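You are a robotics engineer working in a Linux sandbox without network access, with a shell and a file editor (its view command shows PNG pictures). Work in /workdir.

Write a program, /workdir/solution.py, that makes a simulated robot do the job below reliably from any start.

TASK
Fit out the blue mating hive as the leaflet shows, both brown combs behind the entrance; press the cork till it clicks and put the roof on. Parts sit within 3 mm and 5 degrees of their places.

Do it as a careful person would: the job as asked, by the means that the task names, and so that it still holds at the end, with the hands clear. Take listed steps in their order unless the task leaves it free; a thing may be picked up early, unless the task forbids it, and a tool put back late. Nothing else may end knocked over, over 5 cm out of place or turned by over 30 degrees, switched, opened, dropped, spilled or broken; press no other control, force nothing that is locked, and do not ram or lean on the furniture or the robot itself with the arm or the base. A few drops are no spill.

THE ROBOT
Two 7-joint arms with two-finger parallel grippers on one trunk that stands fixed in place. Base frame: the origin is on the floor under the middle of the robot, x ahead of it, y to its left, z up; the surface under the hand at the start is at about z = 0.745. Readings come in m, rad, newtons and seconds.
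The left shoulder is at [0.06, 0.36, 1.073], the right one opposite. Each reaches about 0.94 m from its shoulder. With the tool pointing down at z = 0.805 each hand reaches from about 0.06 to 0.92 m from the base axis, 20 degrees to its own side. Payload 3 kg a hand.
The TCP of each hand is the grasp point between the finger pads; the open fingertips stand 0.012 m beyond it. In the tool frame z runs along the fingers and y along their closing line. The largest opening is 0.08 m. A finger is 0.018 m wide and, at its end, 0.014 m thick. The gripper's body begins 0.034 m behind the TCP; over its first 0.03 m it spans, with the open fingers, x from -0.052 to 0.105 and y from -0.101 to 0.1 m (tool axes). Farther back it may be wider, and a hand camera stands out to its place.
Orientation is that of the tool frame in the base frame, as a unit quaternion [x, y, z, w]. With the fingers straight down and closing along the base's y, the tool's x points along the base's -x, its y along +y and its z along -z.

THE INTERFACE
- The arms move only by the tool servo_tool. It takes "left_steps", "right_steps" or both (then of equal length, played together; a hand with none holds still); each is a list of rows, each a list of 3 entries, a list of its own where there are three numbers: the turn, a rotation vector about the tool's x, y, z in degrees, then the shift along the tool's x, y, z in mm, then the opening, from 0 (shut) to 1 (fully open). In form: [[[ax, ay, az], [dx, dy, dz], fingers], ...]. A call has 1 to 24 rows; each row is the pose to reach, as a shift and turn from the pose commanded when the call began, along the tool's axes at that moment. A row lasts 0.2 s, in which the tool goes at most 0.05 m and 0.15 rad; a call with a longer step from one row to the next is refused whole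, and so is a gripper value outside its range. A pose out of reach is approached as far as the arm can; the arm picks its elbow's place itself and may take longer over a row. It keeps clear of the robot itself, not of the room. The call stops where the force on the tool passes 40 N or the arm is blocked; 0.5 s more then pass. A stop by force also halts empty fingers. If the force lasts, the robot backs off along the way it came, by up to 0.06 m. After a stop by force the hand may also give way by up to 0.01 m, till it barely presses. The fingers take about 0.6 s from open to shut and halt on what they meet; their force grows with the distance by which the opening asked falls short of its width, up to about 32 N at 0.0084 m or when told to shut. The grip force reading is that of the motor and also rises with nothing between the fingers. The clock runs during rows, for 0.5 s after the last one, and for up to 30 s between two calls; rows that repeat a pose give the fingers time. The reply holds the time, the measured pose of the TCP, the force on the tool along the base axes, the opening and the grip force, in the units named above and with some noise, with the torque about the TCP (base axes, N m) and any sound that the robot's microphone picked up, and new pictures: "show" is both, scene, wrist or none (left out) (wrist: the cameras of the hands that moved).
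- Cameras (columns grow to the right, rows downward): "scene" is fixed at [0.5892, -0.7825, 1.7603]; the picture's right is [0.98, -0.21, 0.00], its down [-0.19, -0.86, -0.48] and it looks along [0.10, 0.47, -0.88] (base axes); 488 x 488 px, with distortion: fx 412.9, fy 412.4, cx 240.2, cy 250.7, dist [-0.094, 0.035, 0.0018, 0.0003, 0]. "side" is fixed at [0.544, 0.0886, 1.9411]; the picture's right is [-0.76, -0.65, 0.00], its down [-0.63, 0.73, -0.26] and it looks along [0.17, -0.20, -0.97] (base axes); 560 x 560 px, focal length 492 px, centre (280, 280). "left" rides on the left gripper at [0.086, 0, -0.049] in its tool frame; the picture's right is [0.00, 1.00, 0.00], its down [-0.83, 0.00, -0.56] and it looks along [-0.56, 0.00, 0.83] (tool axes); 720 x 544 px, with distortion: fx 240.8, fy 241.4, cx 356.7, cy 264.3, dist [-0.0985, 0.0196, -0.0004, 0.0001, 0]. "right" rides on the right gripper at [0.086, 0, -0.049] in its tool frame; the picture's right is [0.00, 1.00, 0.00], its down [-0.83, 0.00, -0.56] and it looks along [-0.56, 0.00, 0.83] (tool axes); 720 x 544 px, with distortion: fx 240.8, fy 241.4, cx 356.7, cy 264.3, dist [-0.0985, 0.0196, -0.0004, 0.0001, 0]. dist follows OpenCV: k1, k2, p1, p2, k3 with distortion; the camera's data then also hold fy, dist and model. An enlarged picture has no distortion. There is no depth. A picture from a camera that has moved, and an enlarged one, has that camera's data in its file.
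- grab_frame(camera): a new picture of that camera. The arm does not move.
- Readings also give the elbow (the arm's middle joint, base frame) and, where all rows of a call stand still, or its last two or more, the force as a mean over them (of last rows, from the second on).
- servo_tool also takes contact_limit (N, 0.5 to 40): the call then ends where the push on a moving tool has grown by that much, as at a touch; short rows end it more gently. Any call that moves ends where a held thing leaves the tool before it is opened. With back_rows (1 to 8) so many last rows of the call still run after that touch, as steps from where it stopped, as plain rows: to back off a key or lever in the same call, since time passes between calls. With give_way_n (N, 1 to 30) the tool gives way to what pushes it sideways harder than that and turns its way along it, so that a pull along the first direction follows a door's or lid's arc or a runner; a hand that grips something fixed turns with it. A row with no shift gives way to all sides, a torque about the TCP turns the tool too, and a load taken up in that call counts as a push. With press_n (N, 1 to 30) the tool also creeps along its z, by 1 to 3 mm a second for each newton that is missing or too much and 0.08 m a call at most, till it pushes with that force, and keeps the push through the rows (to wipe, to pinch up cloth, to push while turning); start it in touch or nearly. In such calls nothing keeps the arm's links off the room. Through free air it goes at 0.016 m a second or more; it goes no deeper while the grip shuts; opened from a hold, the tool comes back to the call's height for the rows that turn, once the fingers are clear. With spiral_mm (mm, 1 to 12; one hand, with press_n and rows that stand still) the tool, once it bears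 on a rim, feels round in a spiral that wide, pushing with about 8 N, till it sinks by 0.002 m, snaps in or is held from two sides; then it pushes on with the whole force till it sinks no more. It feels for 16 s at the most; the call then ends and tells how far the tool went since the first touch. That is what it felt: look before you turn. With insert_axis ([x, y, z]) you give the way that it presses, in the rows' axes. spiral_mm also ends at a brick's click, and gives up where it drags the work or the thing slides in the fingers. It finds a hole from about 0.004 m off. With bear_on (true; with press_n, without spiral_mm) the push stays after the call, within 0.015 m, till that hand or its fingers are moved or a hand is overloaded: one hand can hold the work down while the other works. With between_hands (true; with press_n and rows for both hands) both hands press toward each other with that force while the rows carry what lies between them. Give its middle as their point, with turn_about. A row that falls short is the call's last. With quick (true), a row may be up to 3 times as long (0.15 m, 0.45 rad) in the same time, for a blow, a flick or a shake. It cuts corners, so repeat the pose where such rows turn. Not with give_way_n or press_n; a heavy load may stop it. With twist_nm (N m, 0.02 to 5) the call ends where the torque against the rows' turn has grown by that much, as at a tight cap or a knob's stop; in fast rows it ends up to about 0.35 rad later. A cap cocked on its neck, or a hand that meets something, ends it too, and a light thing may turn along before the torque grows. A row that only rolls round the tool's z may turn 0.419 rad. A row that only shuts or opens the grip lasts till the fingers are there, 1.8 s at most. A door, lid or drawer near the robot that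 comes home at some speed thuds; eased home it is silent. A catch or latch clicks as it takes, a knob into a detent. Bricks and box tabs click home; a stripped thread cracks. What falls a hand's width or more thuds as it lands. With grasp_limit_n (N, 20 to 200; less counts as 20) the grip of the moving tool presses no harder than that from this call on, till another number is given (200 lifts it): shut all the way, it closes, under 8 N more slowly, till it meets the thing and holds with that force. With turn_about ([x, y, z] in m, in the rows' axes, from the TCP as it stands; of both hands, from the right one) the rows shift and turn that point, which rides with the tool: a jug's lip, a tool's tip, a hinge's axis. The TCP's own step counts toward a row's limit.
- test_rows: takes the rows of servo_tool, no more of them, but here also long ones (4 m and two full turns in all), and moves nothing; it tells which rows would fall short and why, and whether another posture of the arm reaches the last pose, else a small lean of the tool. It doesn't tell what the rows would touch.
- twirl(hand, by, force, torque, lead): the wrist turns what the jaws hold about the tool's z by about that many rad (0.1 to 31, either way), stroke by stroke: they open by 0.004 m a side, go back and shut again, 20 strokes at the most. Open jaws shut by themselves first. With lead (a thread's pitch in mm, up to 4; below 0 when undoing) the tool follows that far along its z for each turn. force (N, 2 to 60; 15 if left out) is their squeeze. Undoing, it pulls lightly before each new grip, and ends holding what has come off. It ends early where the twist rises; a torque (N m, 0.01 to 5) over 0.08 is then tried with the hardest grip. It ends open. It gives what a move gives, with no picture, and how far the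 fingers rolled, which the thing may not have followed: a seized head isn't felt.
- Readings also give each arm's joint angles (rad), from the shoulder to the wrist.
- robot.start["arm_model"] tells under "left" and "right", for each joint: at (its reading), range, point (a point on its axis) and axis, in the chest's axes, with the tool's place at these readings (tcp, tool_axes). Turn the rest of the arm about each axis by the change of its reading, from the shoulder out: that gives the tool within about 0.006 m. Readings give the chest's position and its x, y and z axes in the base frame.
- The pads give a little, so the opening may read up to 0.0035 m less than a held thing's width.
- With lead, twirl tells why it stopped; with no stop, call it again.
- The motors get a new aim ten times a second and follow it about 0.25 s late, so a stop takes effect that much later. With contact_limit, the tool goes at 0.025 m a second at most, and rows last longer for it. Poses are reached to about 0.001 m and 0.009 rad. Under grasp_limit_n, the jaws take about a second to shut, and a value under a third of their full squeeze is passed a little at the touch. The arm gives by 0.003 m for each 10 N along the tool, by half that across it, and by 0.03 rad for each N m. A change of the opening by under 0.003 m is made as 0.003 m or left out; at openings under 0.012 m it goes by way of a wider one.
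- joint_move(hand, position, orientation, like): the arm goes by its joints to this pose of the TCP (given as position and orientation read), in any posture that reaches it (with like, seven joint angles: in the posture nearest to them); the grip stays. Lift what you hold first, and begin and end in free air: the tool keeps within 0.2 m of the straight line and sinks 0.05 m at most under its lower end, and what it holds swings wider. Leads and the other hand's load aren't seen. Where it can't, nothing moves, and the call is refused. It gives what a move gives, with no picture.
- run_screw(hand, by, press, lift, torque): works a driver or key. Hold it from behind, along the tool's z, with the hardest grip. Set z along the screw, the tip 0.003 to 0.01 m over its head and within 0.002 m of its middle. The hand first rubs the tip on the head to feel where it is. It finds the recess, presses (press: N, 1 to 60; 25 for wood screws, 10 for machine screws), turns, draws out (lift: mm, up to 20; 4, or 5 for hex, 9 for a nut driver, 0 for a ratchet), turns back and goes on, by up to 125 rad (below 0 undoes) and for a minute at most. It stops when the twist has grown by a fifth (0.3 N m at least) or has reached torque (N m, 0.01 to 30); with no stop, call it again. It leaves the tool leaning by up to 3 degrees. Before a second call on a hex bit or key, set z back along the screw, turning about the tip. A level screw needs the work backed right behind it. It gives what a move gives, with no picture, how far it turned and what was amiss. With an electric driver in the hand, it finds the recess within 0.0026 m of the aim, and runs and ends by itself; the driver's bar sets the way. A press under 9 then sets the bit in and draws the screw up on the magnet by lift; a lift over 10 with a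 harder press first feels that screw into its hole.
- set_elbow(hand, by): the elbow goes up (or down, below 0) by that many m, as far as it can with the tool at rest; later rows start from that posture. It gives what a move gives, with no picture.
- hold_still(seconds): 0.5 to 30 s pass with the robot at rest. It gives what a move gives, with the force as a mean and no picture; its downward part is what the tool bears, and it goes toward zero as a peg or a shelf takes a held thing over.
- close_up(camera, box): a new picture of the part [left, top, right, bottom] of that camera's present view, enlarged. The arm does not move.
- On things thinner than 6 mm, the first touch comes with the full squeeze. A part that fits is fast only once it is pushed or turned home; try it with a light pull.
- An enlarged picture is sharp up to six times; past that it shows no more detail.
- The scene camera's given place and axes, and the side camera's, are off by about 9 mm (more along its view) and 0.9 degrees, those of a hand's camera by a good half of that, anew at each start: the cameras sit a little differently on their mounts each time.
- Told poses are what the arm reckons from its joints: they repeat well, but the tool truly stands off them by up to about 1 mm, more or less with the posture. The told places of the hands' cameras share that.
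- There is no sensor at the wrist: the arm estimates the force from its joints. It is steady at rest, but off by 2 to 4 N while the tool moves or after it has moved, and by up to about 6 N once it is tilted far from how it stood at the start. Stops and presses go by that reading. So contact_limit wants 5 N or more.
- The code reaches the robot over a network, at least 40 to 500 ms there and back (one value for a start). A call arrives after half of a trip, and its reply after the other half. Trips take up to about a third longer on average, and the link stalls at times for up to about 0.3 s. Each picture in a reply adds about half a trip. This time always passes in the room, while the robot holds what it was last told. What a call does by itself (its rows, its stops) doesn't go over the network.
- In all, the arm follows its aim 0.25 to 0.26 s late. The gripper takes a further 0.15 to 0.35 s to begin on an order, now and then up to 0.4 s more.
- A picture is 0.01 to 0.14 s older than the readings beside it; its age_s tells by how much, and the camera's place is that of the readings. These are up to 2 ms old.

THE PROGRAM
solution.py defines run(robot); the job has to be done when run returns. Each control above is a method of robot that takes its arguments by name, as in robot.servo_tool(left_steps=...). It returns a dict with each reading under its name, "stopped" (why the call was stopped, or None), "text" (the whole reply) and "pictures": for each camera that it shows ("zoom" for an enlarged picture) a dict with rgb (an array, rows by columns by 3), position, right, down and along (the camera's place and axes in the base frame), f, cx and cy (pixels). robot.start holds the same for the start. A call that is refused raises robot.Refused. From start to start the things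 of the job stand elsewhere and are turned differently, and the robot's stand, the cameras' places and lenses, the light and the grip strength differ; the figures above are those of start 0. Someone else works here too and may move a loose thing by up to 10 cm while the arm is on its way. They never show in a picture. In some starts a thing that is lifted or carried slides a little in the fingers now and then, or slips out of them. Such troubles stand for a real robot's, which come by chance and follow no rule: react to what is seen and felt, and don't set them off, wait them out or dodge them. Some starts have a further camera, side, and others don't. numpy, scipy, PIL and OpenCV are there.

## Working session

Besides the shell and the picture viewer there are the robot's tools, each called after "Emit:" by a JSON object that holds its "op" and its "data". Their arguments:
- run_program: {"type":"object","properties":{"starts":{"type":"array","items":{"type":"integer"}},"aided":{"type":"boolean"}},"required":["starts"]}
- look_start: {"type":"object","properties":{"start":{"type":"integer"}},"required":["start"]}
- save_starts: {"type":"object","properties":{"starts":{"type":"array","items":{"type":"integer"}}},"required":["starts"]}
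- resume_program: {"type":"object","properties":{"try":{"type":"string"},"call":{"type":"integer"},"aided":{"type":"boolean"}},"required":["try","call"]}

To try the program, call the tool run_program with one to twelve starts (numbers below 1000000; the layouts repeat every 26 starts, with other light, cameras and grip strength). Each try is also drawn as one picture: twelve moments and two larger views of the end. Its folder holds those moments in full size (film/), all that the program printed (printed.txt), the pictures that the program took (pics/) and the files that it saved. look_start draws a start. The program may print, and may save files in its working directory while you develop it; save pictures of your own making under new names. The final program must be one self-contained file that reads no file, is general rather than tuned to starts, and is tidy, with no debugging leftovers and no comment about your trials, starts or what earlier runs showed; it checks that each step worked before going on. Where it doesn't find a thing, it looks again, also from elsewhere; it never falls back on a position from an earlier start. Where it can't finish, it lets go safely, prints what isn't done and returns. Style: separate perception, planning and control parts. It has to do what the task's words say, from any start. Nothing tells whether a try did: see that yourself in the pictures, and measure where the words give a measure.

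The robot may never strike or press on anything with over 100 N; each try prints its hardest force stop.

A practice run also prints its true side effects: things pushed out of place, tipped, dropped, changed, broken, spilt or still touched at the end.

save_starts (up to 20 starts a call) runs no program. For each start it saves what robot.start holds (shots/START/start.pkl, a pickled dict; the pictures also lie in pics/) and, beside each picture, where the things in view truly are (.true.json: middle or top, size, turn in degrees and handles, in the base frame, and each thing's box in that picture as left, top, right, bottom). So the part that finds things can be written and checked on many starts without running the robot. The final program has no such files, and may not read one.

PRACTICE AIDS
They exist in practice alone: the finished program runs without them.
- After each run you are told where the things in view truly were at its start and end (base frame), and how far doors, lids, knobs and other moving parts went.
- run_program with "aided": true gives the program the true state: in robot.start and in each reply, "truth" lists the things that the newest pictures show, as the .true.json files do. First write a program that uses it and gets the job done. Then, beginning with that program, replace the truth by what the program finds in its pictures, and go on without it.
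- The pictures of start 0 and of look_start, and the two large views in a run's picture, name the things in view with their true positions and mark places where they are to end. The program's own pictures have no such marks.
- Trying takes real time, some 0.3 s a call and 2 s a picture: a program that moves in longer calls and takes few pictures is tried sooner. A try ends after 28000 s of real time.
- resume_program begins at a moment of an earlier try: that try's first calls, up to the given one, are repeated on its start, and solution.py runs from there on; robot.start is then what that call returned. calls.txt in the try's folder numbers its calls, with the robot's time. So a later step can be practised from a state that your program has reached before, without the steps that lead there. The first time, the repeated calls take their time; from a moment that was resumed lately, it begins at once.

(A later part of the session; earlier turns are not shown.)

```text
                                                                                                                                                                                                                                                                                                                                                                                                                                                                                                                                                                                                                                                                                                                                                                                                                                                                                                                                                                                                                                                                                                                                                                                                                                                                                                                                                                                                                                                                         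                                                                                                                                                                                                                                                                                                                                                                                                                                                                                                                                                                                                                                                                                                                                                                                                                                                                                                                                                                                                                                                                                   The hive is fitted out.
[409 2285s] end

start 93: the program ran to its end; ended at 888 s after 203 calls; force stops 0; side effects: none; picture: runs/045_start93/film.png
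truly, at the start (base frame, m): mating hive body middle [0.667, -0.189, 0.795], turned 58.0 degrees; yellow foundation frame middle [0.798, -0.51, 0.804], turned -91.0 degrees; brown comb frame middle [0.797, -0.639, 0.804], turned -91.0 degrees; brown comb frame middle [0.799, -0.467, 0.804], turned -91.0 degrees; yellow foundation frame middle [0.798, -0.553, 0.804], turned -91.0 degrees; yellow foundation frame middle [0.797, -0.596, 0.804], turned -91.0 degrees; queen excluder middle [0.799, -0.414, 0.799], turned -91.0 degrees; hive feeder middle [0.679, -0.684, 0.796], turned -132.0 degrees; bee fondant middle [0.661, -0.548, 0.79], turned -91.0 degrees; entrance gate middle [0.567, -0.489, 0.75], turned -95.0 degrees; inner cover middle [0.7, 0.126, 0.767], turned -79.0 degrees; queen cell holder middle [0.688, -0.473, 0.784], turned -91.0 degrees; hive roof middle [0.894, 0.119, 0.787], turned 114.0 degrees; feed hole cork middle [0.689, -0.418, 0.794], turned -91.0 degrees; hive roof board middle [0.779, 0.142, 0.751], turned -79.0 degrees
truly, at the end (base frame, m): mating hive body middle [0.666, -0.188, 0.795], turned 58.0 degrees; yellow foundation frame middle [0.798, -0.51, 0.804], turned -91.0 degrees; brown comb frame middle [0.797, -0.639, 0.804], turned -91.0 degrees; brown comb frame middle [0.799, -0.467, 0.804], turned -91.0 degrees; yellow foundation frame middle [0.798, -0.553, 0.804], turned -91.0 degrees; yellow foundation frame middle [0.797, -0.596, 0.804], turned -91.0 degrees; queen excluder middle [0.799, -0.414, 0.799], turned -91.0 degrees; hive feeder middle [0.81, -0.28, 0.77], turned -144.0 degrees; bee fondant middle [0.661, -0.548, 0.79], turned -91.0 degrees; entrance gate middle [0.567, -0.489, 0.75], turned -95.0 degrees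; inner cover middle [0.7, 0.126, 0.767], turned -79.0 degrees; queen cell holder middle [0.688, -0.473, 0.784], turned -91.0 degrees; hive roof middle [0.894, 0.119, 0.787], turned 114.0 degrees; feed hole cork middle [0.689, -0.418, 0.794], turned -91.0 degrees; frame board middle [0.733, -0.529, 0.79], turned -91.0 degrees
                                                                                                                                                                                                                                                                                                                                                                                                                                                                                                                                                                                                                                                                                                                                                                                                                                                                                                                                                                                                                                                                                                                                                                                                                                                                                                                                                                                                                                                                                                                                                                                                                                                                                                                                                                                                                                                                                                                                                                                                                                                                                                                                                        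           feeder: no hand can get at it|feeder: no hand can get at it|feeder: no hand can get at it|feeder: no hand can get at it|feeder: no hand can get at it|feeder: no hand can get at it|feeder: no hand can get at it|feeder: no hand can get at it|feeder: no hand can get at it|feeder: no hand can get at it|feeder: no hand can get at it|Not done: feeder, fondant, excluder, brown comb 1, brown comb 2, yello
[203 2288s] end

start 94: the program ran to its end; ended at 873 s after 378 calls; force stops 0; side effects: none; picture: runs/045_start94/film.png
truly, at the start (base frame, m): mating hive body middle [0.726, -0.1, 0.795], turned -87.0 degrees; yellow foundation frame middle [0.793, -0.411, 0.804], turned -84.0 degrees; brown comb frame middle [0.806, -0.539, 0.804], turned -84.0 degrees; brown comb frame middle [0.789, -0.368, 0.804], turned -84.0 degrees; yellow foundation frame middle [0.797, -0.454, 0.804], turned -84.0 degrees; yellow foundation frame middle [0.801, -0.496, 0.804], turned -84.0 degrees; queen excluder middle [0.784, -0.316, 0.799], turned -84.0 degrees; hive feeder middle [0.649, -0.53, 0.799], turned 51.0 degrees; bee fondant middle [0.633, -0.438, 0.79], turned -94.0 degrees; entrance gate middle [0.588, -0.308, 0.754], turned -63.0 degrees; inner cover middle [0.665, 0.194, 0.767], turned 53.0 degrees; queen cell holder middle [0.68, -0.385, 0.784], turned -84.0 degrees; hive roof middle [0.859, 0.228, 0.788], turned -95.0 degrees; feed hole cork middle [0.675, -0.331, 0.794], turned -84.0 degrees; hive roof board middle [0.79, 0.235, 0.751], turned -95.0 degrees; frame board middle [0.73, -0.436, 0.79], turned -84.0 degrees
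truly, at the end (base frame, m): mating hive body middle [0.726, -0.1, 0.795], turned -87.0 degrees; yellow foundation frame middle [0.739, -0.1, 0.799], turned -87.0 degrees; brown comb frame middle [0.735, -0.036, 0.799], turned -87.0 degrees; brown comb frame middle [0.737, -0.068, 0.799], turned -87.0 degrees; yellow foundation frame middle [0.74, -0.132, 0.799], turned -87.0 degrees; yellow foundation frame middle [0.734, -0.004, 0.799], turned -88.0 degrees; queen excluder middle [0.74, -0.152, 0.795], turned -87.0 degrees; hive feeder middle [0.743, -0.182, 0.795], turned 93.0 degrees; bee fondant middle [0.743, -0.184, 0.79], turned -86.0 degrees; entrance gate middle [0.665, -0.056, 0.779], turned -87.0 degrees; inner cover middle [0.738, -0.1, 0.849], turned -87.0 degrees; queen cell holder middle [0.735, -0.053, 0.837], turned -54.0 degrees; hive roof middle [0.738, -0.099, 0.862], turned -87.0 degrees; feed hole cork middle [0.743, -0.184, 0.847], turned -70.0 degrees; frame board middle [0.73, -0.436, 0.79], turned -84.0 degrees
                                                                                                                                                                                                                                                                                                                                                                                                                                                                                                                                                                                                                                                                                                                                                                                                                                                                                                                                                                                                                                                                                                                                                                                                                                                                                                                                                                                            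                                                                                                                                                                                                                                                                                                                                                                                                                                                                                                                                                                                                                                                                                                                                                                                                                                                                                                                                                                                                                                                                                                                                                                The hive is fitted out.
[378 2133s] end

start 95: the program ran to its end; ended at 1688 s after 868 calls; force stops 0; side effects: none; picture: runs/045_start95/film.png
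truly, at the start (base frame, m): mating hive body middle [0.822, -0.181, 0.795], turned 4.0 degrees; yellow foundation frame middle [0.845, -0.426, 0.804], turned -90.0 degrees; brown comb frame middle [0.844, -0.555, 0.804], turned -90.0 degrees; brown comb frame middle [0.845, -0.384, 0.804], turned -90.0 degrees; yellow foundation frame middle [0.845, -0.469, 0.804], turned -90.0 degrees; yellow foundation frame middle [0.844, -0.512, 0.804], turned -90.0 degrees; queen excluder middle [0.845, -0.33, 0.799], turned -90.0 degrees; hive feeder middle [0.712, -0.554, 0.799], turned 33.0 degrees; bee fondant middle [0.673, -0.439, 0.79], turned 23.0 degrees; entrance gate middle [0.657, -0.302, 0.757], turned 41.0 degrees; inner cover middle [0.69, 0.133, 0.764], turned -86.0 degrees; queen cell holder middle [0.757, -0.458, 0.78], turned -44.0 degrees; hive roof middle [0.924, 0.24, 0.788], turned 9.0 degrees; feed hole cork middle [0.735, -0.336, 0.794], turned -90.0 degrees; frame board middle [0.78, -0.445, 0.79], turned -90.0 degrees
truly, at the end (base frame, m): mating hive body middle [0.752, -0.148, 0.795], turned -16.0 degrees; yellow foundation frame middle [0.788, -0.144, 0.799], turned -16.0 degrees; brown comb frame middle [0.727, -0.126, 0.799], turned -16.0 degrees; brown comb frame middle [0.695, -0.119, 0.799], turned -16.0 degrees; yellow foundation frame middle [0.757, -0.136, 0.799], turned -16.0 degrees; yellow foundation frame middle [0.665, -0.11, 0.799], turned -16.0 degrees; queen excluder middle [0.806, -0.149, 0.795], turned -16.0 degrees; hive feeder middle [0.836, -0.159, 0.795], turned 164.0 degrees; bee fondant middle [0.837, -0.159, 0.79], turned -16.0 degrees; entrance gate middle [0.691, -0.191, 0.779], turned -16.0 degrees; inner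 cover middle [0.759, -0.136, 0.852], turned -16.0 degrees; queen cell holder middle [0.713, -0.122, 0.839], turned -3.0 degrees; hive roof middle [0.924, 0.24, 0.788], turned 9.0 degrees; feed hole cork middle [0.735, -0.335, 0.794], turned -8.0 degrees; frame board middle [0.78, -0.446, 0.79], turned -90.0 degrees
                                                                                                                                                                                                                                                                                                                                                                                                                                                                                                                                                                                                                                                                                                                                                                                                                                                                                                                                                                                                                                                                                                                                                                                                                                                                                                                                                                                                                                                                                                                                                                                                                                                                                                                                                                                                                                                                                                                                                                                                                                                                                                                                                                  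 id not get there: stopped in row 9 (right hand)|cork: the cork did not go in|cork: the cork did not go in|cork: the cork did not go in|cork: the cork did not go in|cork: the cork did not go in|cork: the cork did not go in|cork: the right arm did not get there: stopped in row 18 (right hand):|cork: the cork did not go in|cork: the cork did not go in|cork: the cork did not go in|Not done: cork, roof
[868 3314s] end

start 96: the program ran to its end; ended at 1108 s after 470 calls; force stops 0; side effects: none; picture: runs/045_start96/film.png
truly, at the start (base frame, m): mating hive body middle [0.764, -0.137, 0.795], turned 6.0 degrees; yellow foundation frame middle [0.794, -0.412, 0.804], turned -84.0 degrees; brown comb frame middle [0.806, -0.541, 0.804], turned -84.0 degrees; brown comb frame middle [0.79, -0.37, 0.804], turned -84.0 degrees; yellow foundation frame middle [0.798, -0.455, 0.804], turned -84.0 degrees; yellow foundation frame middle [0.802, -0.498, 0.804], turned -84.0 degrees; queen excluder middle [0.785, -0.318, 0.799], turned -84.0 degrees; hive feeder middle [0.691, -0.565, 0.799], turned 81.0 degrees; bee fondant middle [0.678, -0.451, 0.79], turned 131.0 degrees; entrance gate middle [0.597, -0.414, 0.759], turned -92.0 degrees; inner cover middle [0.653, 0.175, 0.767], turned 99.0 degrees; queen cell holder middle [0.681, -0.387, 0.784], turned -84.0 degrees; hive roof middle [0.917, 0.254, 0.788], turned -94.0 degrees; feed hole cork middle [0.675, -0.333, 0.794], turned -84.0 degrees; frame board middle [0.731, -0.438, 0.79], turned -84.0 degrees; hive roof board middle [0.793, 0.256, 0.751], turned -88.0 degrees
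truly, at the end (base frame, m): mating hive body middle [0.692, -0.118, 0.795], turned 6.0 degrees; yellow foundation frame middle [0.596, -0.115, 0.799], turned 6.0 degrees; brown comb frame middle [0.627, -0.112, 0.799], turned 6.0 degrees; brown comb frame middle [0.66, -0.11, 0.799], turned 5.0 degrees; yellow foundation frame middle [0.723, -0.102, 0.799], turned 6.0 degrees; yellow foundation frame middle [0.692, -0.106, 0.799], turned 6.0 degrees; queen excluder middle [0.743, -0.1, 0.795], turned 6.0 degrees; hive feeder middle [0.776, -0.098, 0.795], turned -174.0 degrees; bee fondant middle [0.773, -0.097, 0.79], turned -171.0 degrees; entrance gate middle [0.651, -0.182, 0.779], turned 6.0 degrees; inner cover middle [0.691, -0.106, 0.849], turned 5.0 degrees; queen cell holder middle [0.644, -0.111, 0.837], turned -53.0 degrees; hive roof middle [0.691, -0.104, 0.862], turned 6.0 degrees; feed hole cork middle [0.775, -0.098, 0.847], turned -56.0 degrees; frame board middle [0.731, -0.438, 0.79], turned -84.0 degrees
                                                                                                                                                                                                                                                                                                                                                                                                                                                                                                                                                                                                                                                                                                                                                                                                                                                                                                                                                                                                                                                                                                                                                                                                                                                                                                                                                                                                        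                                                                                                                                                                                                                                                                                                                                                                                                                                                                                                                                                                                                                                                                                                                                                                                                                                                                                                                                                                                                                                                                                                                                                    The hive is fitted out.
[470 2375s] end

start 97: the program ran to its end; ended at 827 s after 375 calls; force stops 0; side effects: none; picture: runs/045_start97/film.png
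truly, at the start (base frame, m): mating hive body middle [0.75, -0.167, 0.795], turned -95.0 degrees; yellow foundation frame middle [0.845, -0.426, 0.804], turned -90.0 degrees; brown comb frame middle [0.845, -0.555, 0.804], turned -90.0 degrees; brown comb frame middle [0.845, -0.383, 0.804], turned -90.0 degrees; yellow foundation frame middle [0.845, -0.469, 0.804], turned -90.0 degrees; yellow foundation frame middle [0.845, -0.512, 0.804], turned -90.0 degrees; queen excluder middle [0.845, -0.331, 0.799], turned -90.0 degrees; hive feeder middle [0.684, -0.545, 0.799], turned 114.0 degrees; bee fondant middle [0.708, -0.465, 0.79], turned -90.0 degrees; entrance gate middle [0.663, -0.362, 0.782], turned -90.0 degrees; inner cover middle [0.686, 0.178, 0.765], turned -110.0 degrees; queen cell holder middle [0.725, -0.416, 0.784], turned -125.0 degrees; hive roof middle [0.887, 0.18, 0.788], turned 92.0 degrees; feed hole cork middle [0.735, -0.335, 0.794], turned -90.0 degrees; frame board middle [0.78, -0.445, 0.79], turned -90.0 degrees
truly, at the end (base frame, m): mating hive body middle [0.692, -0.135, 0.795], turned -95.0 degrees; yellow foundation frame middle [0.714, -0.041, 0.799], turned -95.0 degrees; brown comb frame middle [0.71, -0.073, 0.799], turned -96.0 degrees; brown comb frame middle [0.707, -0.105, 0.799], turned -95.0 degrees; yellow foundation frame middle [0.706, -0.137, 0.799], turned -95.0 degrees; yellow foundation frame middle [0.701, -0.169, 0.799], turned -95.0 degrees; queen excluder middle [0.701, -0.188, 0.795], turned -96.0 degrees; hive feeder middle [0.696, -0.22, 0.795], turned 85.0 degrees; bee fondant middle [0.697, -0.22, 0.79], turned -95.0 degrees; entrance gate middle [0.638, -0.082, 0.779], turned -95.0 degrees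; inner cover middle [0.705, -0.137, 0.849], turned -96.0 degrees; queen cell holder middle [0.709, -0.091, 0.837], turned -97.0 degrees; hive roof middle [0.705, -0.136, 0.862], turned 85.0 degrees; feed hole cork middle [0.696, -0.221, 0.847], turned -88.0 degrees; frame board middle [0.78, -0.445, 0.79], turned -90.0 degrees
                                                                                                                                                                                                                                                                                                                                                                                                                                                                                                                                                                                                                                                                                                                                                                                                                                                                                                                                                                                                                                                                                                                                                                                                                                                                                                                                                                                                                                                                                                                                                                                                                                                                                                                                                                                                                                                                                                                                                                                                                                                                                                                                                      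                                                                                                                                                                                                                                                                                                                                                            cell holder: the hive is not where it was|The hive is fitted out.
[375 1873s] end
```

```bash
cd /workdir; cat br.sh; cat pr.sh; for s in 86; do grep -n "gate" runs/045_start$s/printed.txt | head -5; awk '/=========== gate/{f=1} f' runs/045_start$s/printed.txt | cut -c1-330 | head -60; done
```

```text
#!/bin/bash
# br.sh RUN: only the telling lines
./pr.sh $1 1 2000 ${2:-170} | grep -vE '\] (pin|share) |follow .* True|calibrate -> .* True|\] grip ->|^ *$|\] load .* 0\.[4-9]|^\[2[0-9] .*locate .* 0\.[5-9]|insert -> True|SEAT .* off [01]\.|step ====' 
#!/bin/bash
# pr.sh RUN [from] [count]
sed -E "s/stopped in row ([0-9]+) \((left|right) hand\): the force on the tool changed by as much as was asked; the commanded pose now lies on the row.s line, as far along as the tool got/touch@\1/g" runs/$1*/printed.txt | tail -n +${2:-1} | head -${3:-400} | cut -c1-${4:-190}
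6:[24 201s] locate gate 0.74  [ 631. -393.  754.] yaw 173 
143:[216 1627s] step =========== gate [ 0.1  0.2 -0.2] [ 0.6  0.5 -0.2]
144:[220 1636s] locate gate 0.85  [ 631. -393.  754.] yaw 172 
145:[226 1663s] locate gate 0.81  [ 631. -393.  754.] yaw 173 
147:[228 1688s] follow gate True 0.90/173 a0.90 [ 0.1 -0.7 -0.1] [ 0.2 -0.   0. ] 
[216 1627s] step =========== gate [ 0.1  0.2 -0.2] [ 0.6  0.5 -0.2]
[220 1636s] locate gate 0.85  [ 631. -393.  754.] yaw 172 
[226 1663s] locate gate 0.81  [ 631. -393.  754.] yaw 173 
[226 1678s] from_table -> r c=25.5 w=52 tcp=[16, 4, 26] lean=31 hd=-9 to None lean=14 hd=35
[228 1688s] follow gate True 0.90/173 a0.90 [ 0.1 -0.7 -0.1] [ 0.2 -0.   0. ] 
[230 1692s] follow gate True 0.73/318 a0.73 [-1.3  0.   0.6] [ 0.2  0.2 -0.1] 
[232 1695s] grip -> width 51.4 F [-0.8 -0.9  1. ]
[234 1700s]    reply None right hand out of reach, approached as far as the arm can: row 5 (row 5: joint 6 at its end (1 is at the shoulder); short by 0.014 m and 0.052 rad) F [-1.4 -0.8  0.4] z 902.2
gate: the right arm did not get there: out of reach
[234 1711s] from_hand -> r c=23.9 w=52 tcp=[15, 4, 26] lean=24 hd=-1 to None lean=14 hd=35
[235 1715s]    reply None right hand out of reach, approached as far as the arm can: row 2 (row 2: joint 5, 6 at its end (1 is at the shoulder); short by 0.025 m and 0.0 rad) F [-0.8 -0.2  0.2] z 915.6
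[235 1715s] unwind right [-0.52  0.64  0.52  1.61  2.86 -0.56 -3.07]
[235 1716s] unwind -> [-0.52  0.64  0.52  1.61  2.86 -0.56 -3.07]
[236 1716s]    reply None right hand out of reach, approached as far as the arm can: row 1 (row 1: joint 5, 6 at its end (1 is at the shoulder); short by 0.008 m and 0.017 rad) F [-0.8 -0.2  0. ] z 917.8
gate: the right arm did not get there: out of reach
[236 1716s] put_aside gate
[237 1748s]    reply None right hand out of reach, approached as far as the arm can: row 1 (row 1: joint 5, 6 at its end (1 is at the shoulder); short by 0.014 m and 0.0 rad) F [-0.8  0.   0.3] z 918.8
[237 1748s] unwind right [-0.53  0.64  0.53  1.6   2.85 -0.58 -3.07]
[237 1748s] unwind -> [-0.53  0.64  0.53  1.6   2.85 -0.58 -3.07]
[238 1749s]    reply None right hand out of reach, approached as far as the arm can: row 1 (row 1: joint 5, 6 at its end (1 is at the shoulder); short by 0.008 m and 0.017 rad) F [-0.8  0.3  0.1] z 920.9
gate: the right arm did not get there: out of reach
[238 1749s] put_aside gate
[239 1771s]    reply None right hand out of reach, approached as far as the arm can: row 1 (row 1: joint 5, 6 at its end (1 is at the shoulder); short by 0.012 m and 0.0 rad) F [-0.6  0.1  0.7] z 923.9
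[239 1771s] unwind right [-0.53  0.63  0.53  1.6   2.85 -0.57 -3.08]
[239 1771s] unwind -> [-0.53  0.63  0.53  1.6   2.85 -0.57 -3.08]
[240 1772s]    reply None right hand out of reach, approached as far as the arm can: row 1 (row 1: joint 5, 6 at its end (1 is at the shoulder); short by 0.008 m and 0.017 rad) F [-1.1 -0.3  0.9] z 925.3
gate: the right arm did not get there: out of reach
[240 1772s] put_aside gate
[241 1800s]    reply None right hand out of reach, approached as far as the arm can: row 1 (row 1: joint 5, 6 at its end (1 is at the shoulder); short by 0.012 m and 0.0 rad) F [-0.5  0.2  0.1] z 928.7
[241 1800s] unwind right [-0.53  0.62  0.53  1.61  2.85 -0.57 -3.06]
[241 1801s] unwind -> [-0.53  0.62  0.53  1.61  2.85 -0.57 -3.06]
[242 1802s]    reply None right hand out of reach, approached as far as the arm can: row 1 (row 1: joint 5, 6 at its end (1 is at the shoulder); short by 0.008 m and 0.017 rad) F [-0.2  0.3  0.2] z 930.3
gate: the right arm did not get there: out of reach
[242 1802s] put_aside gate
[243 1816s]    reply None right hand out of reach, approached as far as the arm can: row 1 (row 1: joint 5, 6 at its end (1 is at the shoulder); short by 0.012 m and 0.0 rad) F [-0.8 -0.9 -0.2] z 932.4
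[243 1816s] unwind right [-0.53  0.61  0.53  1.61  2.85 -0.57 -3.07]
[243 1817s] unwind -> [-0.53  0.61  0.53  1.61  2.85 -0.57 -3.07]
[244 1818s]    reply None right hand out of reach, approached as far as the arm can: row 1 (row 1: joint 5, 6 at its end (1 is at the shoulder); short by 0.008 m and 0.017 rad) F [-0.3 -0.4 -0.2] z 934.2
gate: the right arm did not get there: out of reach
[244 1818s] put_aside gate
[245 1844s]    reply None right hand out of reach, approached as far as the arm can: row 1 (row 1: joint 5, 6 at its end (1 is at the shoulder); short by 0.005 m and 0.017 rad) F [-1.  -0.7 -0.5] z 943.2
[245 1844s] unwind right [-0.55  0.59  0.55  1.61  2.85 -0.57 -3.06]
[245 1845s] unwind -> [-0.55  0.59  0.55  1.61  2.85 -0.57 -3.06]
[246 1845s]    reply None right hand out of reach, approached as far as the arm can: row 1 (row 1: joint 5, 6 at its end (1 is at the shoulder); short by 0.008 m and 0.017 rad) F [-1.  -0.8 -0.9] z 945.0
gate: the right arm did not get there: out of reach
[246 1846s] put_aside gate
[247 1878s]    reply None right hand out of reach, approached as far as the arm can: row 1 (row 1: joint 5, 6 at its end (1 is at the shoulder); short by 0.011 m and 0.0 rad) F [-0.8 -0.7 -0.7] z 946.3
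[247 1878s] unwind right [-0.55  0.59  0.55  1.61  2.85 -0.58 -3.07]
[247 1878s] unwind -> [-0.55  0.59  0.55  1.61  2.85 -0.58 -3.07]
[248 1880s]    reply None right hand out of reach, approached as far as the arm can: row 1 (row 1: joint 5, 6 at its end (1 is at the shoulder); short by 0.008 m and 0.017 rad) F [-1.1 -0.3 -0.5] z 948.2
gate: the right arm did not get there: out of reach
[248 1880s] put_aside gate
[249 1904s]    reply None right hand out of reach, approached as far as the arm can: row 1 (row 1: joint 5, 6 at its end (1 is at the shoulder); short by 0.011 m and 0.0 rad) F [-1.3 -0.7 -0.6] z 949.4
[249 1904s] unwind right [-0.55  0.58  0.56  1.61  2.84 -0.58 -3.07]
[249 1905s] unwind -> [-0.55  0.58  0.56  1.61  2.84 -0.58 -3.07]
[250 1906s]    reply None right hand out of reach, approached as far as the arm can: row 1 (row 1: joint 5, 6 at its end (1 is at the shoulder); short by 0.008 m and 0.017 rad) F [-1.3 -0.8 -0.5] z 951.0
gate: the right arm did not get there: out of reach
[250 1906s] put_aside gate
[251 1929s]    reply None right hand out of reach, approached as far as the arm can: row 1 (row 1: joint 5, 6 at its end (1 is at the shoulder); short by 0.01 m and 0.0 rad) F [-1.4 -0.8 -0.4] z 952.6
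[251 1929s] unwind right [-0.55  0.57  0.55  1.61  2.84 -0.57 -3.06]
```

```bash
cd /workdir; cat src/i_mover.py
```

```text
# ======================================================================================
# Control, part 2: moving about, and taking the pictures that perception needs
# ======================================================================================

SURVEY_SPOTS = {"left": ((0.85, 0.28), (0.74, 0.05)), "right": ((0.74, -0.15), (0.85, -0.4), (0.74, -0.6))}
SURVEY_ORDER = ("hive", "frame board", "feeder", "fondant", "gate", "cell holder", "cork", "excluder",
                "yellow frame 1", "yellow frame 2", "yellow frame 3", "brown comb 1", "brown comb 2",
                "roof", "inner cover", "roof board")
MOST_DECOYS = 2     # spots of one overview that get a close look
FARTHEST = 1.0      # m from a shoulder


class Mover:
    """Takes one arm at a time over the table; the other one waits at its side."""

    def __init__(self, robot, world):
        self.world = world
        self.arms = left, right = Arm(robot, "left"), Arm(robot, "right")
        left.fellow, right.fellow = right, left

    def over(self, arm, tool):
        return at_least(tool, safe_level(arm, [tool], self.world.ceiling))

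    def rise(self, arm):
        goal = self.over(arm, arm.aim)
        if distance(arm.aim, goal) > 1 * MM:
            arm.move(line(arm.aim, goal))

    def fly(self, arm, goal):
        way = arm.chain.sweep(arm.aim, goal)
        level = safe_level(arm, [way(share) for share in np.linspace(0, 1, 9)], self.world.ceiling)
        stops = [arm.aim, at_least(arm.aim, level), at_least(goal, level), goal]
        stretches = [(start, end) for start, end in zip(stops, stops[1:]) if not np.allclose(start, end, atol=1e-4)]
        ways = [arm.chain.sweep(*stretch) for stretch in stretches]
        if arm.held:
            ways = [bent_inward(self.world, arm.chain, way) for way in ways]
        arm.move([row for way in ways for row in eased(way, 0.6 if arm.held else 1)])

    def park(self, arm):
        if arm.contorted:
            swing = 2 * arm.held.solid.radius if arm.held else 0
            arm.play(line(arm.aim, at_least(arm.aim, self.world.ceiling + max(swing + 0.09, 0.21))))
            arm.unwind(at_least(parking_pose(arm), arm.aim[2, 3]))
        if distance(arm.aim, parking_pose(arm)) > 10 * MM:
            self.fly(arm, parking_pose(arm))

    def travel(self, arm, goal):
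        """To this pose, or to above it where it lies among the things."""
        for _ in range(2):
            if arm.hindered or in_the_way(arm.fellow, arm.aim, goal):
                arm.hindered = False
                self.park(arm.fellow)
            if arm.contorted:
                self.park(arm)
            self.fly(arm, self.over(arm, goal))
            if arm.held or not arm.contorted:
                break

    def lower(self, arm, goal):
        """Across to above this pose, then down to it."""
        self.grope(arm, [at_least(goal, arm.aim[2, 3]), goal], 5 * MM)

    def grope(self, arm, stops, stride):
        """Through these poses by feel."""
        if arm.feel([row for start, end in zip([arm.aim, *stops], stops) for row in creep(start, end, stride)]):
            raise Setback(f"the {arm.side} hand touched something on its way down")

    def nearest(self, point):
        """The arm to look at a point with."""
        return min(self.arms, key=lambda arm: (arm.blind, arm.chain.span(point)))


class Scout:
    """Looks for things with the hand cameras."""

    def __init__(self, mover):
        self.mover, self.world = mover, mover.world

    def snap(self, arm, target, heading, height, points=None, margin=12 * MM, **wishes):
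        """A list with one view of the target, or with none if the arm can't get one."""
        tool = viewpoint(arm, target, heading, height, self.world.ceiling, **wishes)
        if tool is None:
            return []
        self.mover.travel(arm, tool)
        return [arm.look(points, margin)]

    def overview(self, heading=0.0):
        """Views of the whole table."""
        return [view for arm in self.mover.arms for spot in SURVEY_SPOTS[arm.side]
                for view in self.snap(arm.fellow if arm.blind else arm, np.r_[spot, TABLE], heading, 0.36)]

    def circle(self, arm, body, turns, height, margin=12 * MM, slant=0.4):
        """Views of a thing from several sides."""
        top = np.r_[body.middle[:2], body.corners[:, 2].max()]
        relief = Relief(self.world.without(body.name, *self.world.riders(body.name)))
        return [view for turn in turns for view in self.snap(
            arm, top, arm.chain.bearing(top) + turn * DEG, height, body.corners, margin, relief=relief, slant=slant)]

    def calibrate(self, arm, far_views):
        """Learn how the camera sits on the hand, from the hive seen from three sides; tells whether it worked."""
        views = self.circle(arm, self.world["hive"], (-65, 0, 65), 0.18)
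        hive = fit_mount(arm.mount, self.world["hive"], views, [view for view in far_views if view.mount is arm.mount])
        if hive:
            self.world.put("hive", hive.pose)
        return hive is not None

    def survey(self):
        """Find the hive, set up both cameras on it, and note where everything else is."""
        waiting, views = self.mover.arms[::-1], []
        for heading in (0, 0, 70 * DEG, -70 * DEG):
            views = self.overview(heading)
            hive = recognise("hive", views, ())
            if hive and hive.support > FAIR_SUPPORT / 2:
                self.world.put("hive", hive.body.pose)
                waiting = list(itertools.dropwhile(lambda arm: self.calibrate(arm, views), waiting))
                if not waiting and distance(hive.body.pose, self.world["hive"].pose) < 25 * MM:
                    break
        if waiting:
            raise Setback("the hive was not found")
        for name in SURVEY_ORDER[1:]:
            locate(self.world, name, views)
        self.world.mark_table()

    def inspect(self, name):
        """A close look from several sides at a thing that is roughly known; tells whether it is there."""
        body = self.world[name]
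        arm, views = self.mover.nearest(body.middle), []
        if min(each.chain.span(body.middle) for each in self.mover.arms) > FARTHEST:
            return False
        for turns, margin, slant in (((-45, 45), 40, 0.4), ((-120, 0, 120), 40, 0.95), ((-90, 90, 170), 110, 0.4)):
            views += self.circle(arm, self.world[name], turns, 0.11 + body.solid.radius * 0.6, margin * MM, slant)
            support = locate(self.world, name, views)
            if support > 0.45 and (len(views) > 2 or tilt_of(self.world[name].pose) < 15 * DEG):
                break
        return support > 0

    def check_sightings(self, name, views):
        """Go and look where the views seem to show a thing, the likeliest spot first; tells whether it is found."""
        decoys = []
        while len(decoys) < MOST_DECOYS and locate(self.world, name, views, 0.6, decoys):
            body = self.world[name]
            if self.inspect(name):
                return True
            decoys.append(replace(body, name="decoy"))
        return False

    def find(self, name):
        """Look for a thing where it was last, then all over the table from one side after another."""
        found = name in self.world.bodies and self.inspect(name)
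        for heading in (0, 70 * DEG, -70 * DEG):
            if not found:
                views = self.overview(heading)
                for other in SURVEY_ORDER:
                    if other != name and other in self.world.bodies and other not in self.world.bases:
                        follow(self.world, other, views)
                found = self.check_sightings(name, views)
        if not found:
            raise NotFound(f"the {name} was not found")
        self.world.unsure.discard(name)

    def confirm(self, name, views):
        if not follow_base(self.world, name, views):
            self.lose(self.world.root(name))

    def lose(self, *names):
        self.world.unsure.update(names)
        raise Setback(f"the {names[0]} is not where it was")

    def measure(self, arm, name):
        """Make a thing's pose exact, as this arm reckons it."""
        self.confirm(name, self.circle(arm, self.world[name], (-35, 35), 0.17))

    def sight(self, arm, name):
        """Check from where the arm stands that a thing hasn't moved."""
        if not follow(self.world, name, [arm.look(self.world[name].corners, 30 * MM)]):
            self.lose(name, self.world.root(name))

    def check_seat(self, arm, name, where):
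        """Look at a part that was let go at a place, in doubt also from two sides, and note whether it sits there."""
        world, body = self.world, self.world[name]
        views = [arm.look(body.corners, 30 * MM)]
        world.unsure.discard(name)
        if not sits(world, name, where, views, 0.5):
            views += self.circle(arm, body, (-45, 45), 0.1 + 0.4 * body.solid.radius, 30 * MM)
            if not sits(world, name, where, views, FAIR_SUPPORT):
                world.unsure.add(name)

    def side_view(self, arm, root):
        """A list with a view, by the idle arm, of the part in this arm's hand and the thing below it; or with none."""
        other, load = arm.fellow, arm.load
        if not watches(other.aim, load.middle):
            tool = watching_pose(other, load.middle, arm.tool[:3, 1], self.world.ceiling)
            if tool is None:
                return []
            self.mover.fly(other, tool)
        view = other.look(np.vstack([load.corners, self.world[root].corners]), 5 * MM)
        view.robot_parts += arm.parts
        if pin(view, self.world[root], self.world.without(root)):
            return [view]
        return self.lose(root) if arm.blind else []

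    def take_aim(self, arm, where):
        """Measure where the base stands and how the part, now above its seat, sits in the fingers."""
        world, load = self.world, arm.load
        views = [arm.look(np.vstack([load.corners, load.at(world.goal(where)).corners]), 20 * MM)]
        if where.base:
            if not arm.blind:
                self.confirm(where.base, views)
            views += self.side_view(arm, world.root(where.base))
        found = fit_load(arm.load, arm.tool, views, world.without())
        if found.expected_worth > LEAST_WORTH and found.assent < 0.7 * FAIR_SUPPORT:
            raise Setback(f"the {load.name} does not show in the fingers as it was taken")
        arm.held = load.at(inverse(arm.tool) @ found.body.pose)
```

```bash
cd /workdir; ls -ld --time-style=full-iso runs/045* | awk '{print $7,$9}' | cut -c1-8,19-; echo; ./br.sh 045_start93 200 | head -60; echo ======95; ./br.sh 045_start95 210 | awk '/inner cover|cell holder|cork/' | head -70
```

```text
04:35:42 runs/045_start86
04:34:32 runs/045_start87
05:02:36 runs/045_start88
04:40:45 runs/045_start89
04:33:32 runs/045_start90
04:40:17 runs/045_start91
04:39:11 runs/045_start92
04:38:43 runs/045_start93
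04:37:03 runs/045_start94
04:56:50 runs/045_start95
04:40:37 runs/045_start96
04:32:53 runs/045_start97

[24 574s] from_table -> r c=0.3 w=3 tcp=[24, 0, 78] lean=12 hd=-41 to hive lean=0 hd=148
[34 635s]    reply stopped in row 7 (right hand): the held thing left the tool; the commanded pose is now the measured one stopped in row 7 (right hand): the held thing left the tool; the commanded po
feeder: the right arm did not get there: stopped in row 7 (right hand): the held thing left the tool; the commanded pose is now the measured one
[38 653s] locate feeder 0.55  [ 726. -333.  779.] yaw 37 
[44 675s] locate feeder 0.65  [ 727. -332.  776.] yaw 36 
[44 675s] from_table -> NONE
[44 680s] drag feeder
[44 680s] stroke feeder [87.4  48.59  0.  ] lean 10
[48 698s]    reply touch@11 touch@11 F [ 0.1 -1.3  1.2] z 811.8
[57 730s] locate feeder 0.83  [ 788. -302.  770.] yaw -144 
[63 756s] locate feeder 0.72  [ 789. -302.  770.] yaw 36 
[63 757s] from_table -> NONE
[63 761s] drag feeder
[63 762s] stroke feeder [21.55 20.87  0.  ] lean 10
[67 778s]    reply touch@10 touch@10 F [ 1.  -2.4  0.3] z 809.1
[76 804s] locate feeder 0.84  [ 810. -281.  770.] yaw -144 
[82 834s] locate feeder 0.71  [ 810. -281.  770.] yaw 36 
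[82 834s] from_table -> NONE
[82 837s] drag feeder
[82 882s] drag feeder
feeder: no hand can get at it
[86 919s] locate feeder 0.82  [ 810. -281.  770.] yaw 36 
[92 940s] locate feeder 0.72  [ 810. -281.  770.] yaw 36 
[92 940s] from_table -> NONE
[92 942s] drag feeder
[92 986s] drag feeder
feeder: no hand can get at it
[96 1021s] locate feeder 0.84  [ 810. -281.  770.] yaw -144 
[102 1044s] locate feeder 0.69  [ 810. -281.  770.] yaw 37 
[102 1044s] from_table -> NONE
[102 1047s] drag feeder
[102 1154s] drag feeder
feeder: no hand can get at it
[106 1183s] locate feeder 0.85  [ 810. -281.  770.] yaw -144 
[112 1219s] locate feeder 0.71  [ 810. -281.  770.] yaw 36 
[112 1220s] from_table -> NONE
[112 1227s] drag feeder
[112 1284s] drag feeder
feeder: no hand can get at it
[116 1327s] locate feeder 0.83  [ 810. -281.  770.] yaw -144 
[122 1358s] locate feeder 0.67  [ 810. -281.  770.] yaw 36 
[122 1358s] from_table -> NONE
[122 1364s] drag feeder
[122 1446s] drag feeder
feeder: no hand can get at it
[126 1476s] locate feeder 0.85  [ 810. -281.  770.] yaw -144 
[132 1499s] locate feeder 0.72  [ 810. -281.  770.] yaw 36 
[132 1499s] from_table -> NONE
[132 1503s] drag feeder
[132 1568s] drag feeder
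feeder: no hand can get at it
[136 1603s] locate feeder 0.81  [ 810. -281.  770.] yaw -144 
[142 1618s] locate feeder 0.72  [ 810. -281.  770.] yaw 36 
[142 1619s] from_table -> NONE
[142 1620s] drag feeder
[142 1675s] drag feeder
feeder: no hand can get at it
[146 1703s] locate feeder 0.79  [ 809. -281.  770.] yaw 36 
[152 1727s] locate feeder 0.65  [ 810. -281.  770.] yaw 36 
[152 1727s] from_table -> NONE
======95
[296 1632s] from_table -> r c=0.3 w=14 tcp=[0, 0, 48] lean=0 hd=15 to inner cover lean=0 hd=60
[312 1669s] from_table -> r c=1.7 w=30 tcp=[0, -2, 27] lean=15 hd=30 to inner cover lean=15 hd=15
cork: the cork did not go in
[361 1800s] from_hand -> r c=1.3 w=30 tcp=[0, -2, 26] lean=0 hd=62 to inner cover lean=14 hd=15
cork: the cork did not go in
[403 1951s] put_aside cork
[412 1985s] locate cork 0.92  [ 705. -511.  771.] yaw 0 
[412 1985s] from_table -> r c=1.8 w=30 tcp=[0, 2, 27] lean=15 hd=30 to inner cover lean=15 hd=15
cork: the cork did not go in
[461 2125s] from_hand -> r c=1.4 w=30 tcp=[0, 3, 27] lean=0 hd=62 to inner cover lean=14 hd=15
cork: the cork did not go in
[503 2235s] put_aside cork
[512 2271s] locate cork 0.93  [ 704. -512.  772.] yaw 126 
[512 2271s] from_table -> r c=2.4 w=30 tcp=[0, 2, 27] lean=15 hd=15 to inner cover lean=15 hd=165
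cork: the cork did not go in
[563 2384s] from_hand -> r c=2.0 w=30 tcp=[0, 2, 29] lean=0 hd=62 to inner cover lean=14 hd=164
cork: the cork did not go in
[607 2481s] put_aside cork
cork: the right arm did not get there: stopped in row 18 (right hand): the held thing left the tool; the commanded pose is now the measured one
[612 2496s] locate cork 0.87  [ 753. -478.  772.] yaw -162 
[618 2511s] locate cork 0.87  [ 753. -477.  772.] yaw -161 
[625 2545s] put_aside cork
[637 2624s] locate cork 0.82  [736.  61. 759.] yaw -46 
[643 2639s] locate cork 0.74  [736.  60. 759.] yaw -47 
[643 2639s] from_table -> r c=3.9 w=30 tcp=[0, -4, 23] lean=19 hd=128 to inner cover lean=45 hd=60
cork: the cork did not go in
[695 2770s] from_hand -> r c=3.0 w=30 tcp=[0, -2, 23] lean=0 hd=62 to inner cover lean=45 hd=61
cork: the cork did not go in
[746 2911s] put_aside cork
[756 2948s] locate cork 0.46  [ 708. -513.  774.] yaw -160 
[762 2962s] locate cork 0.87  [ 709. -513.  772.] yaw -158 
[784 3038s] locate cork 0.85  [736.  61. 757.] yaw -133 
[790 3052s] locate cork 0.84  [736.  61. 759.] yaw -44 
[790 3053s] from_table -> r c=5.9 w=30 tcp=[0, -4, 23] lean=45 hd=135 to inner cover lean=45 hd=60
cork: the cork did not go in
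Not done: cork, roof
```

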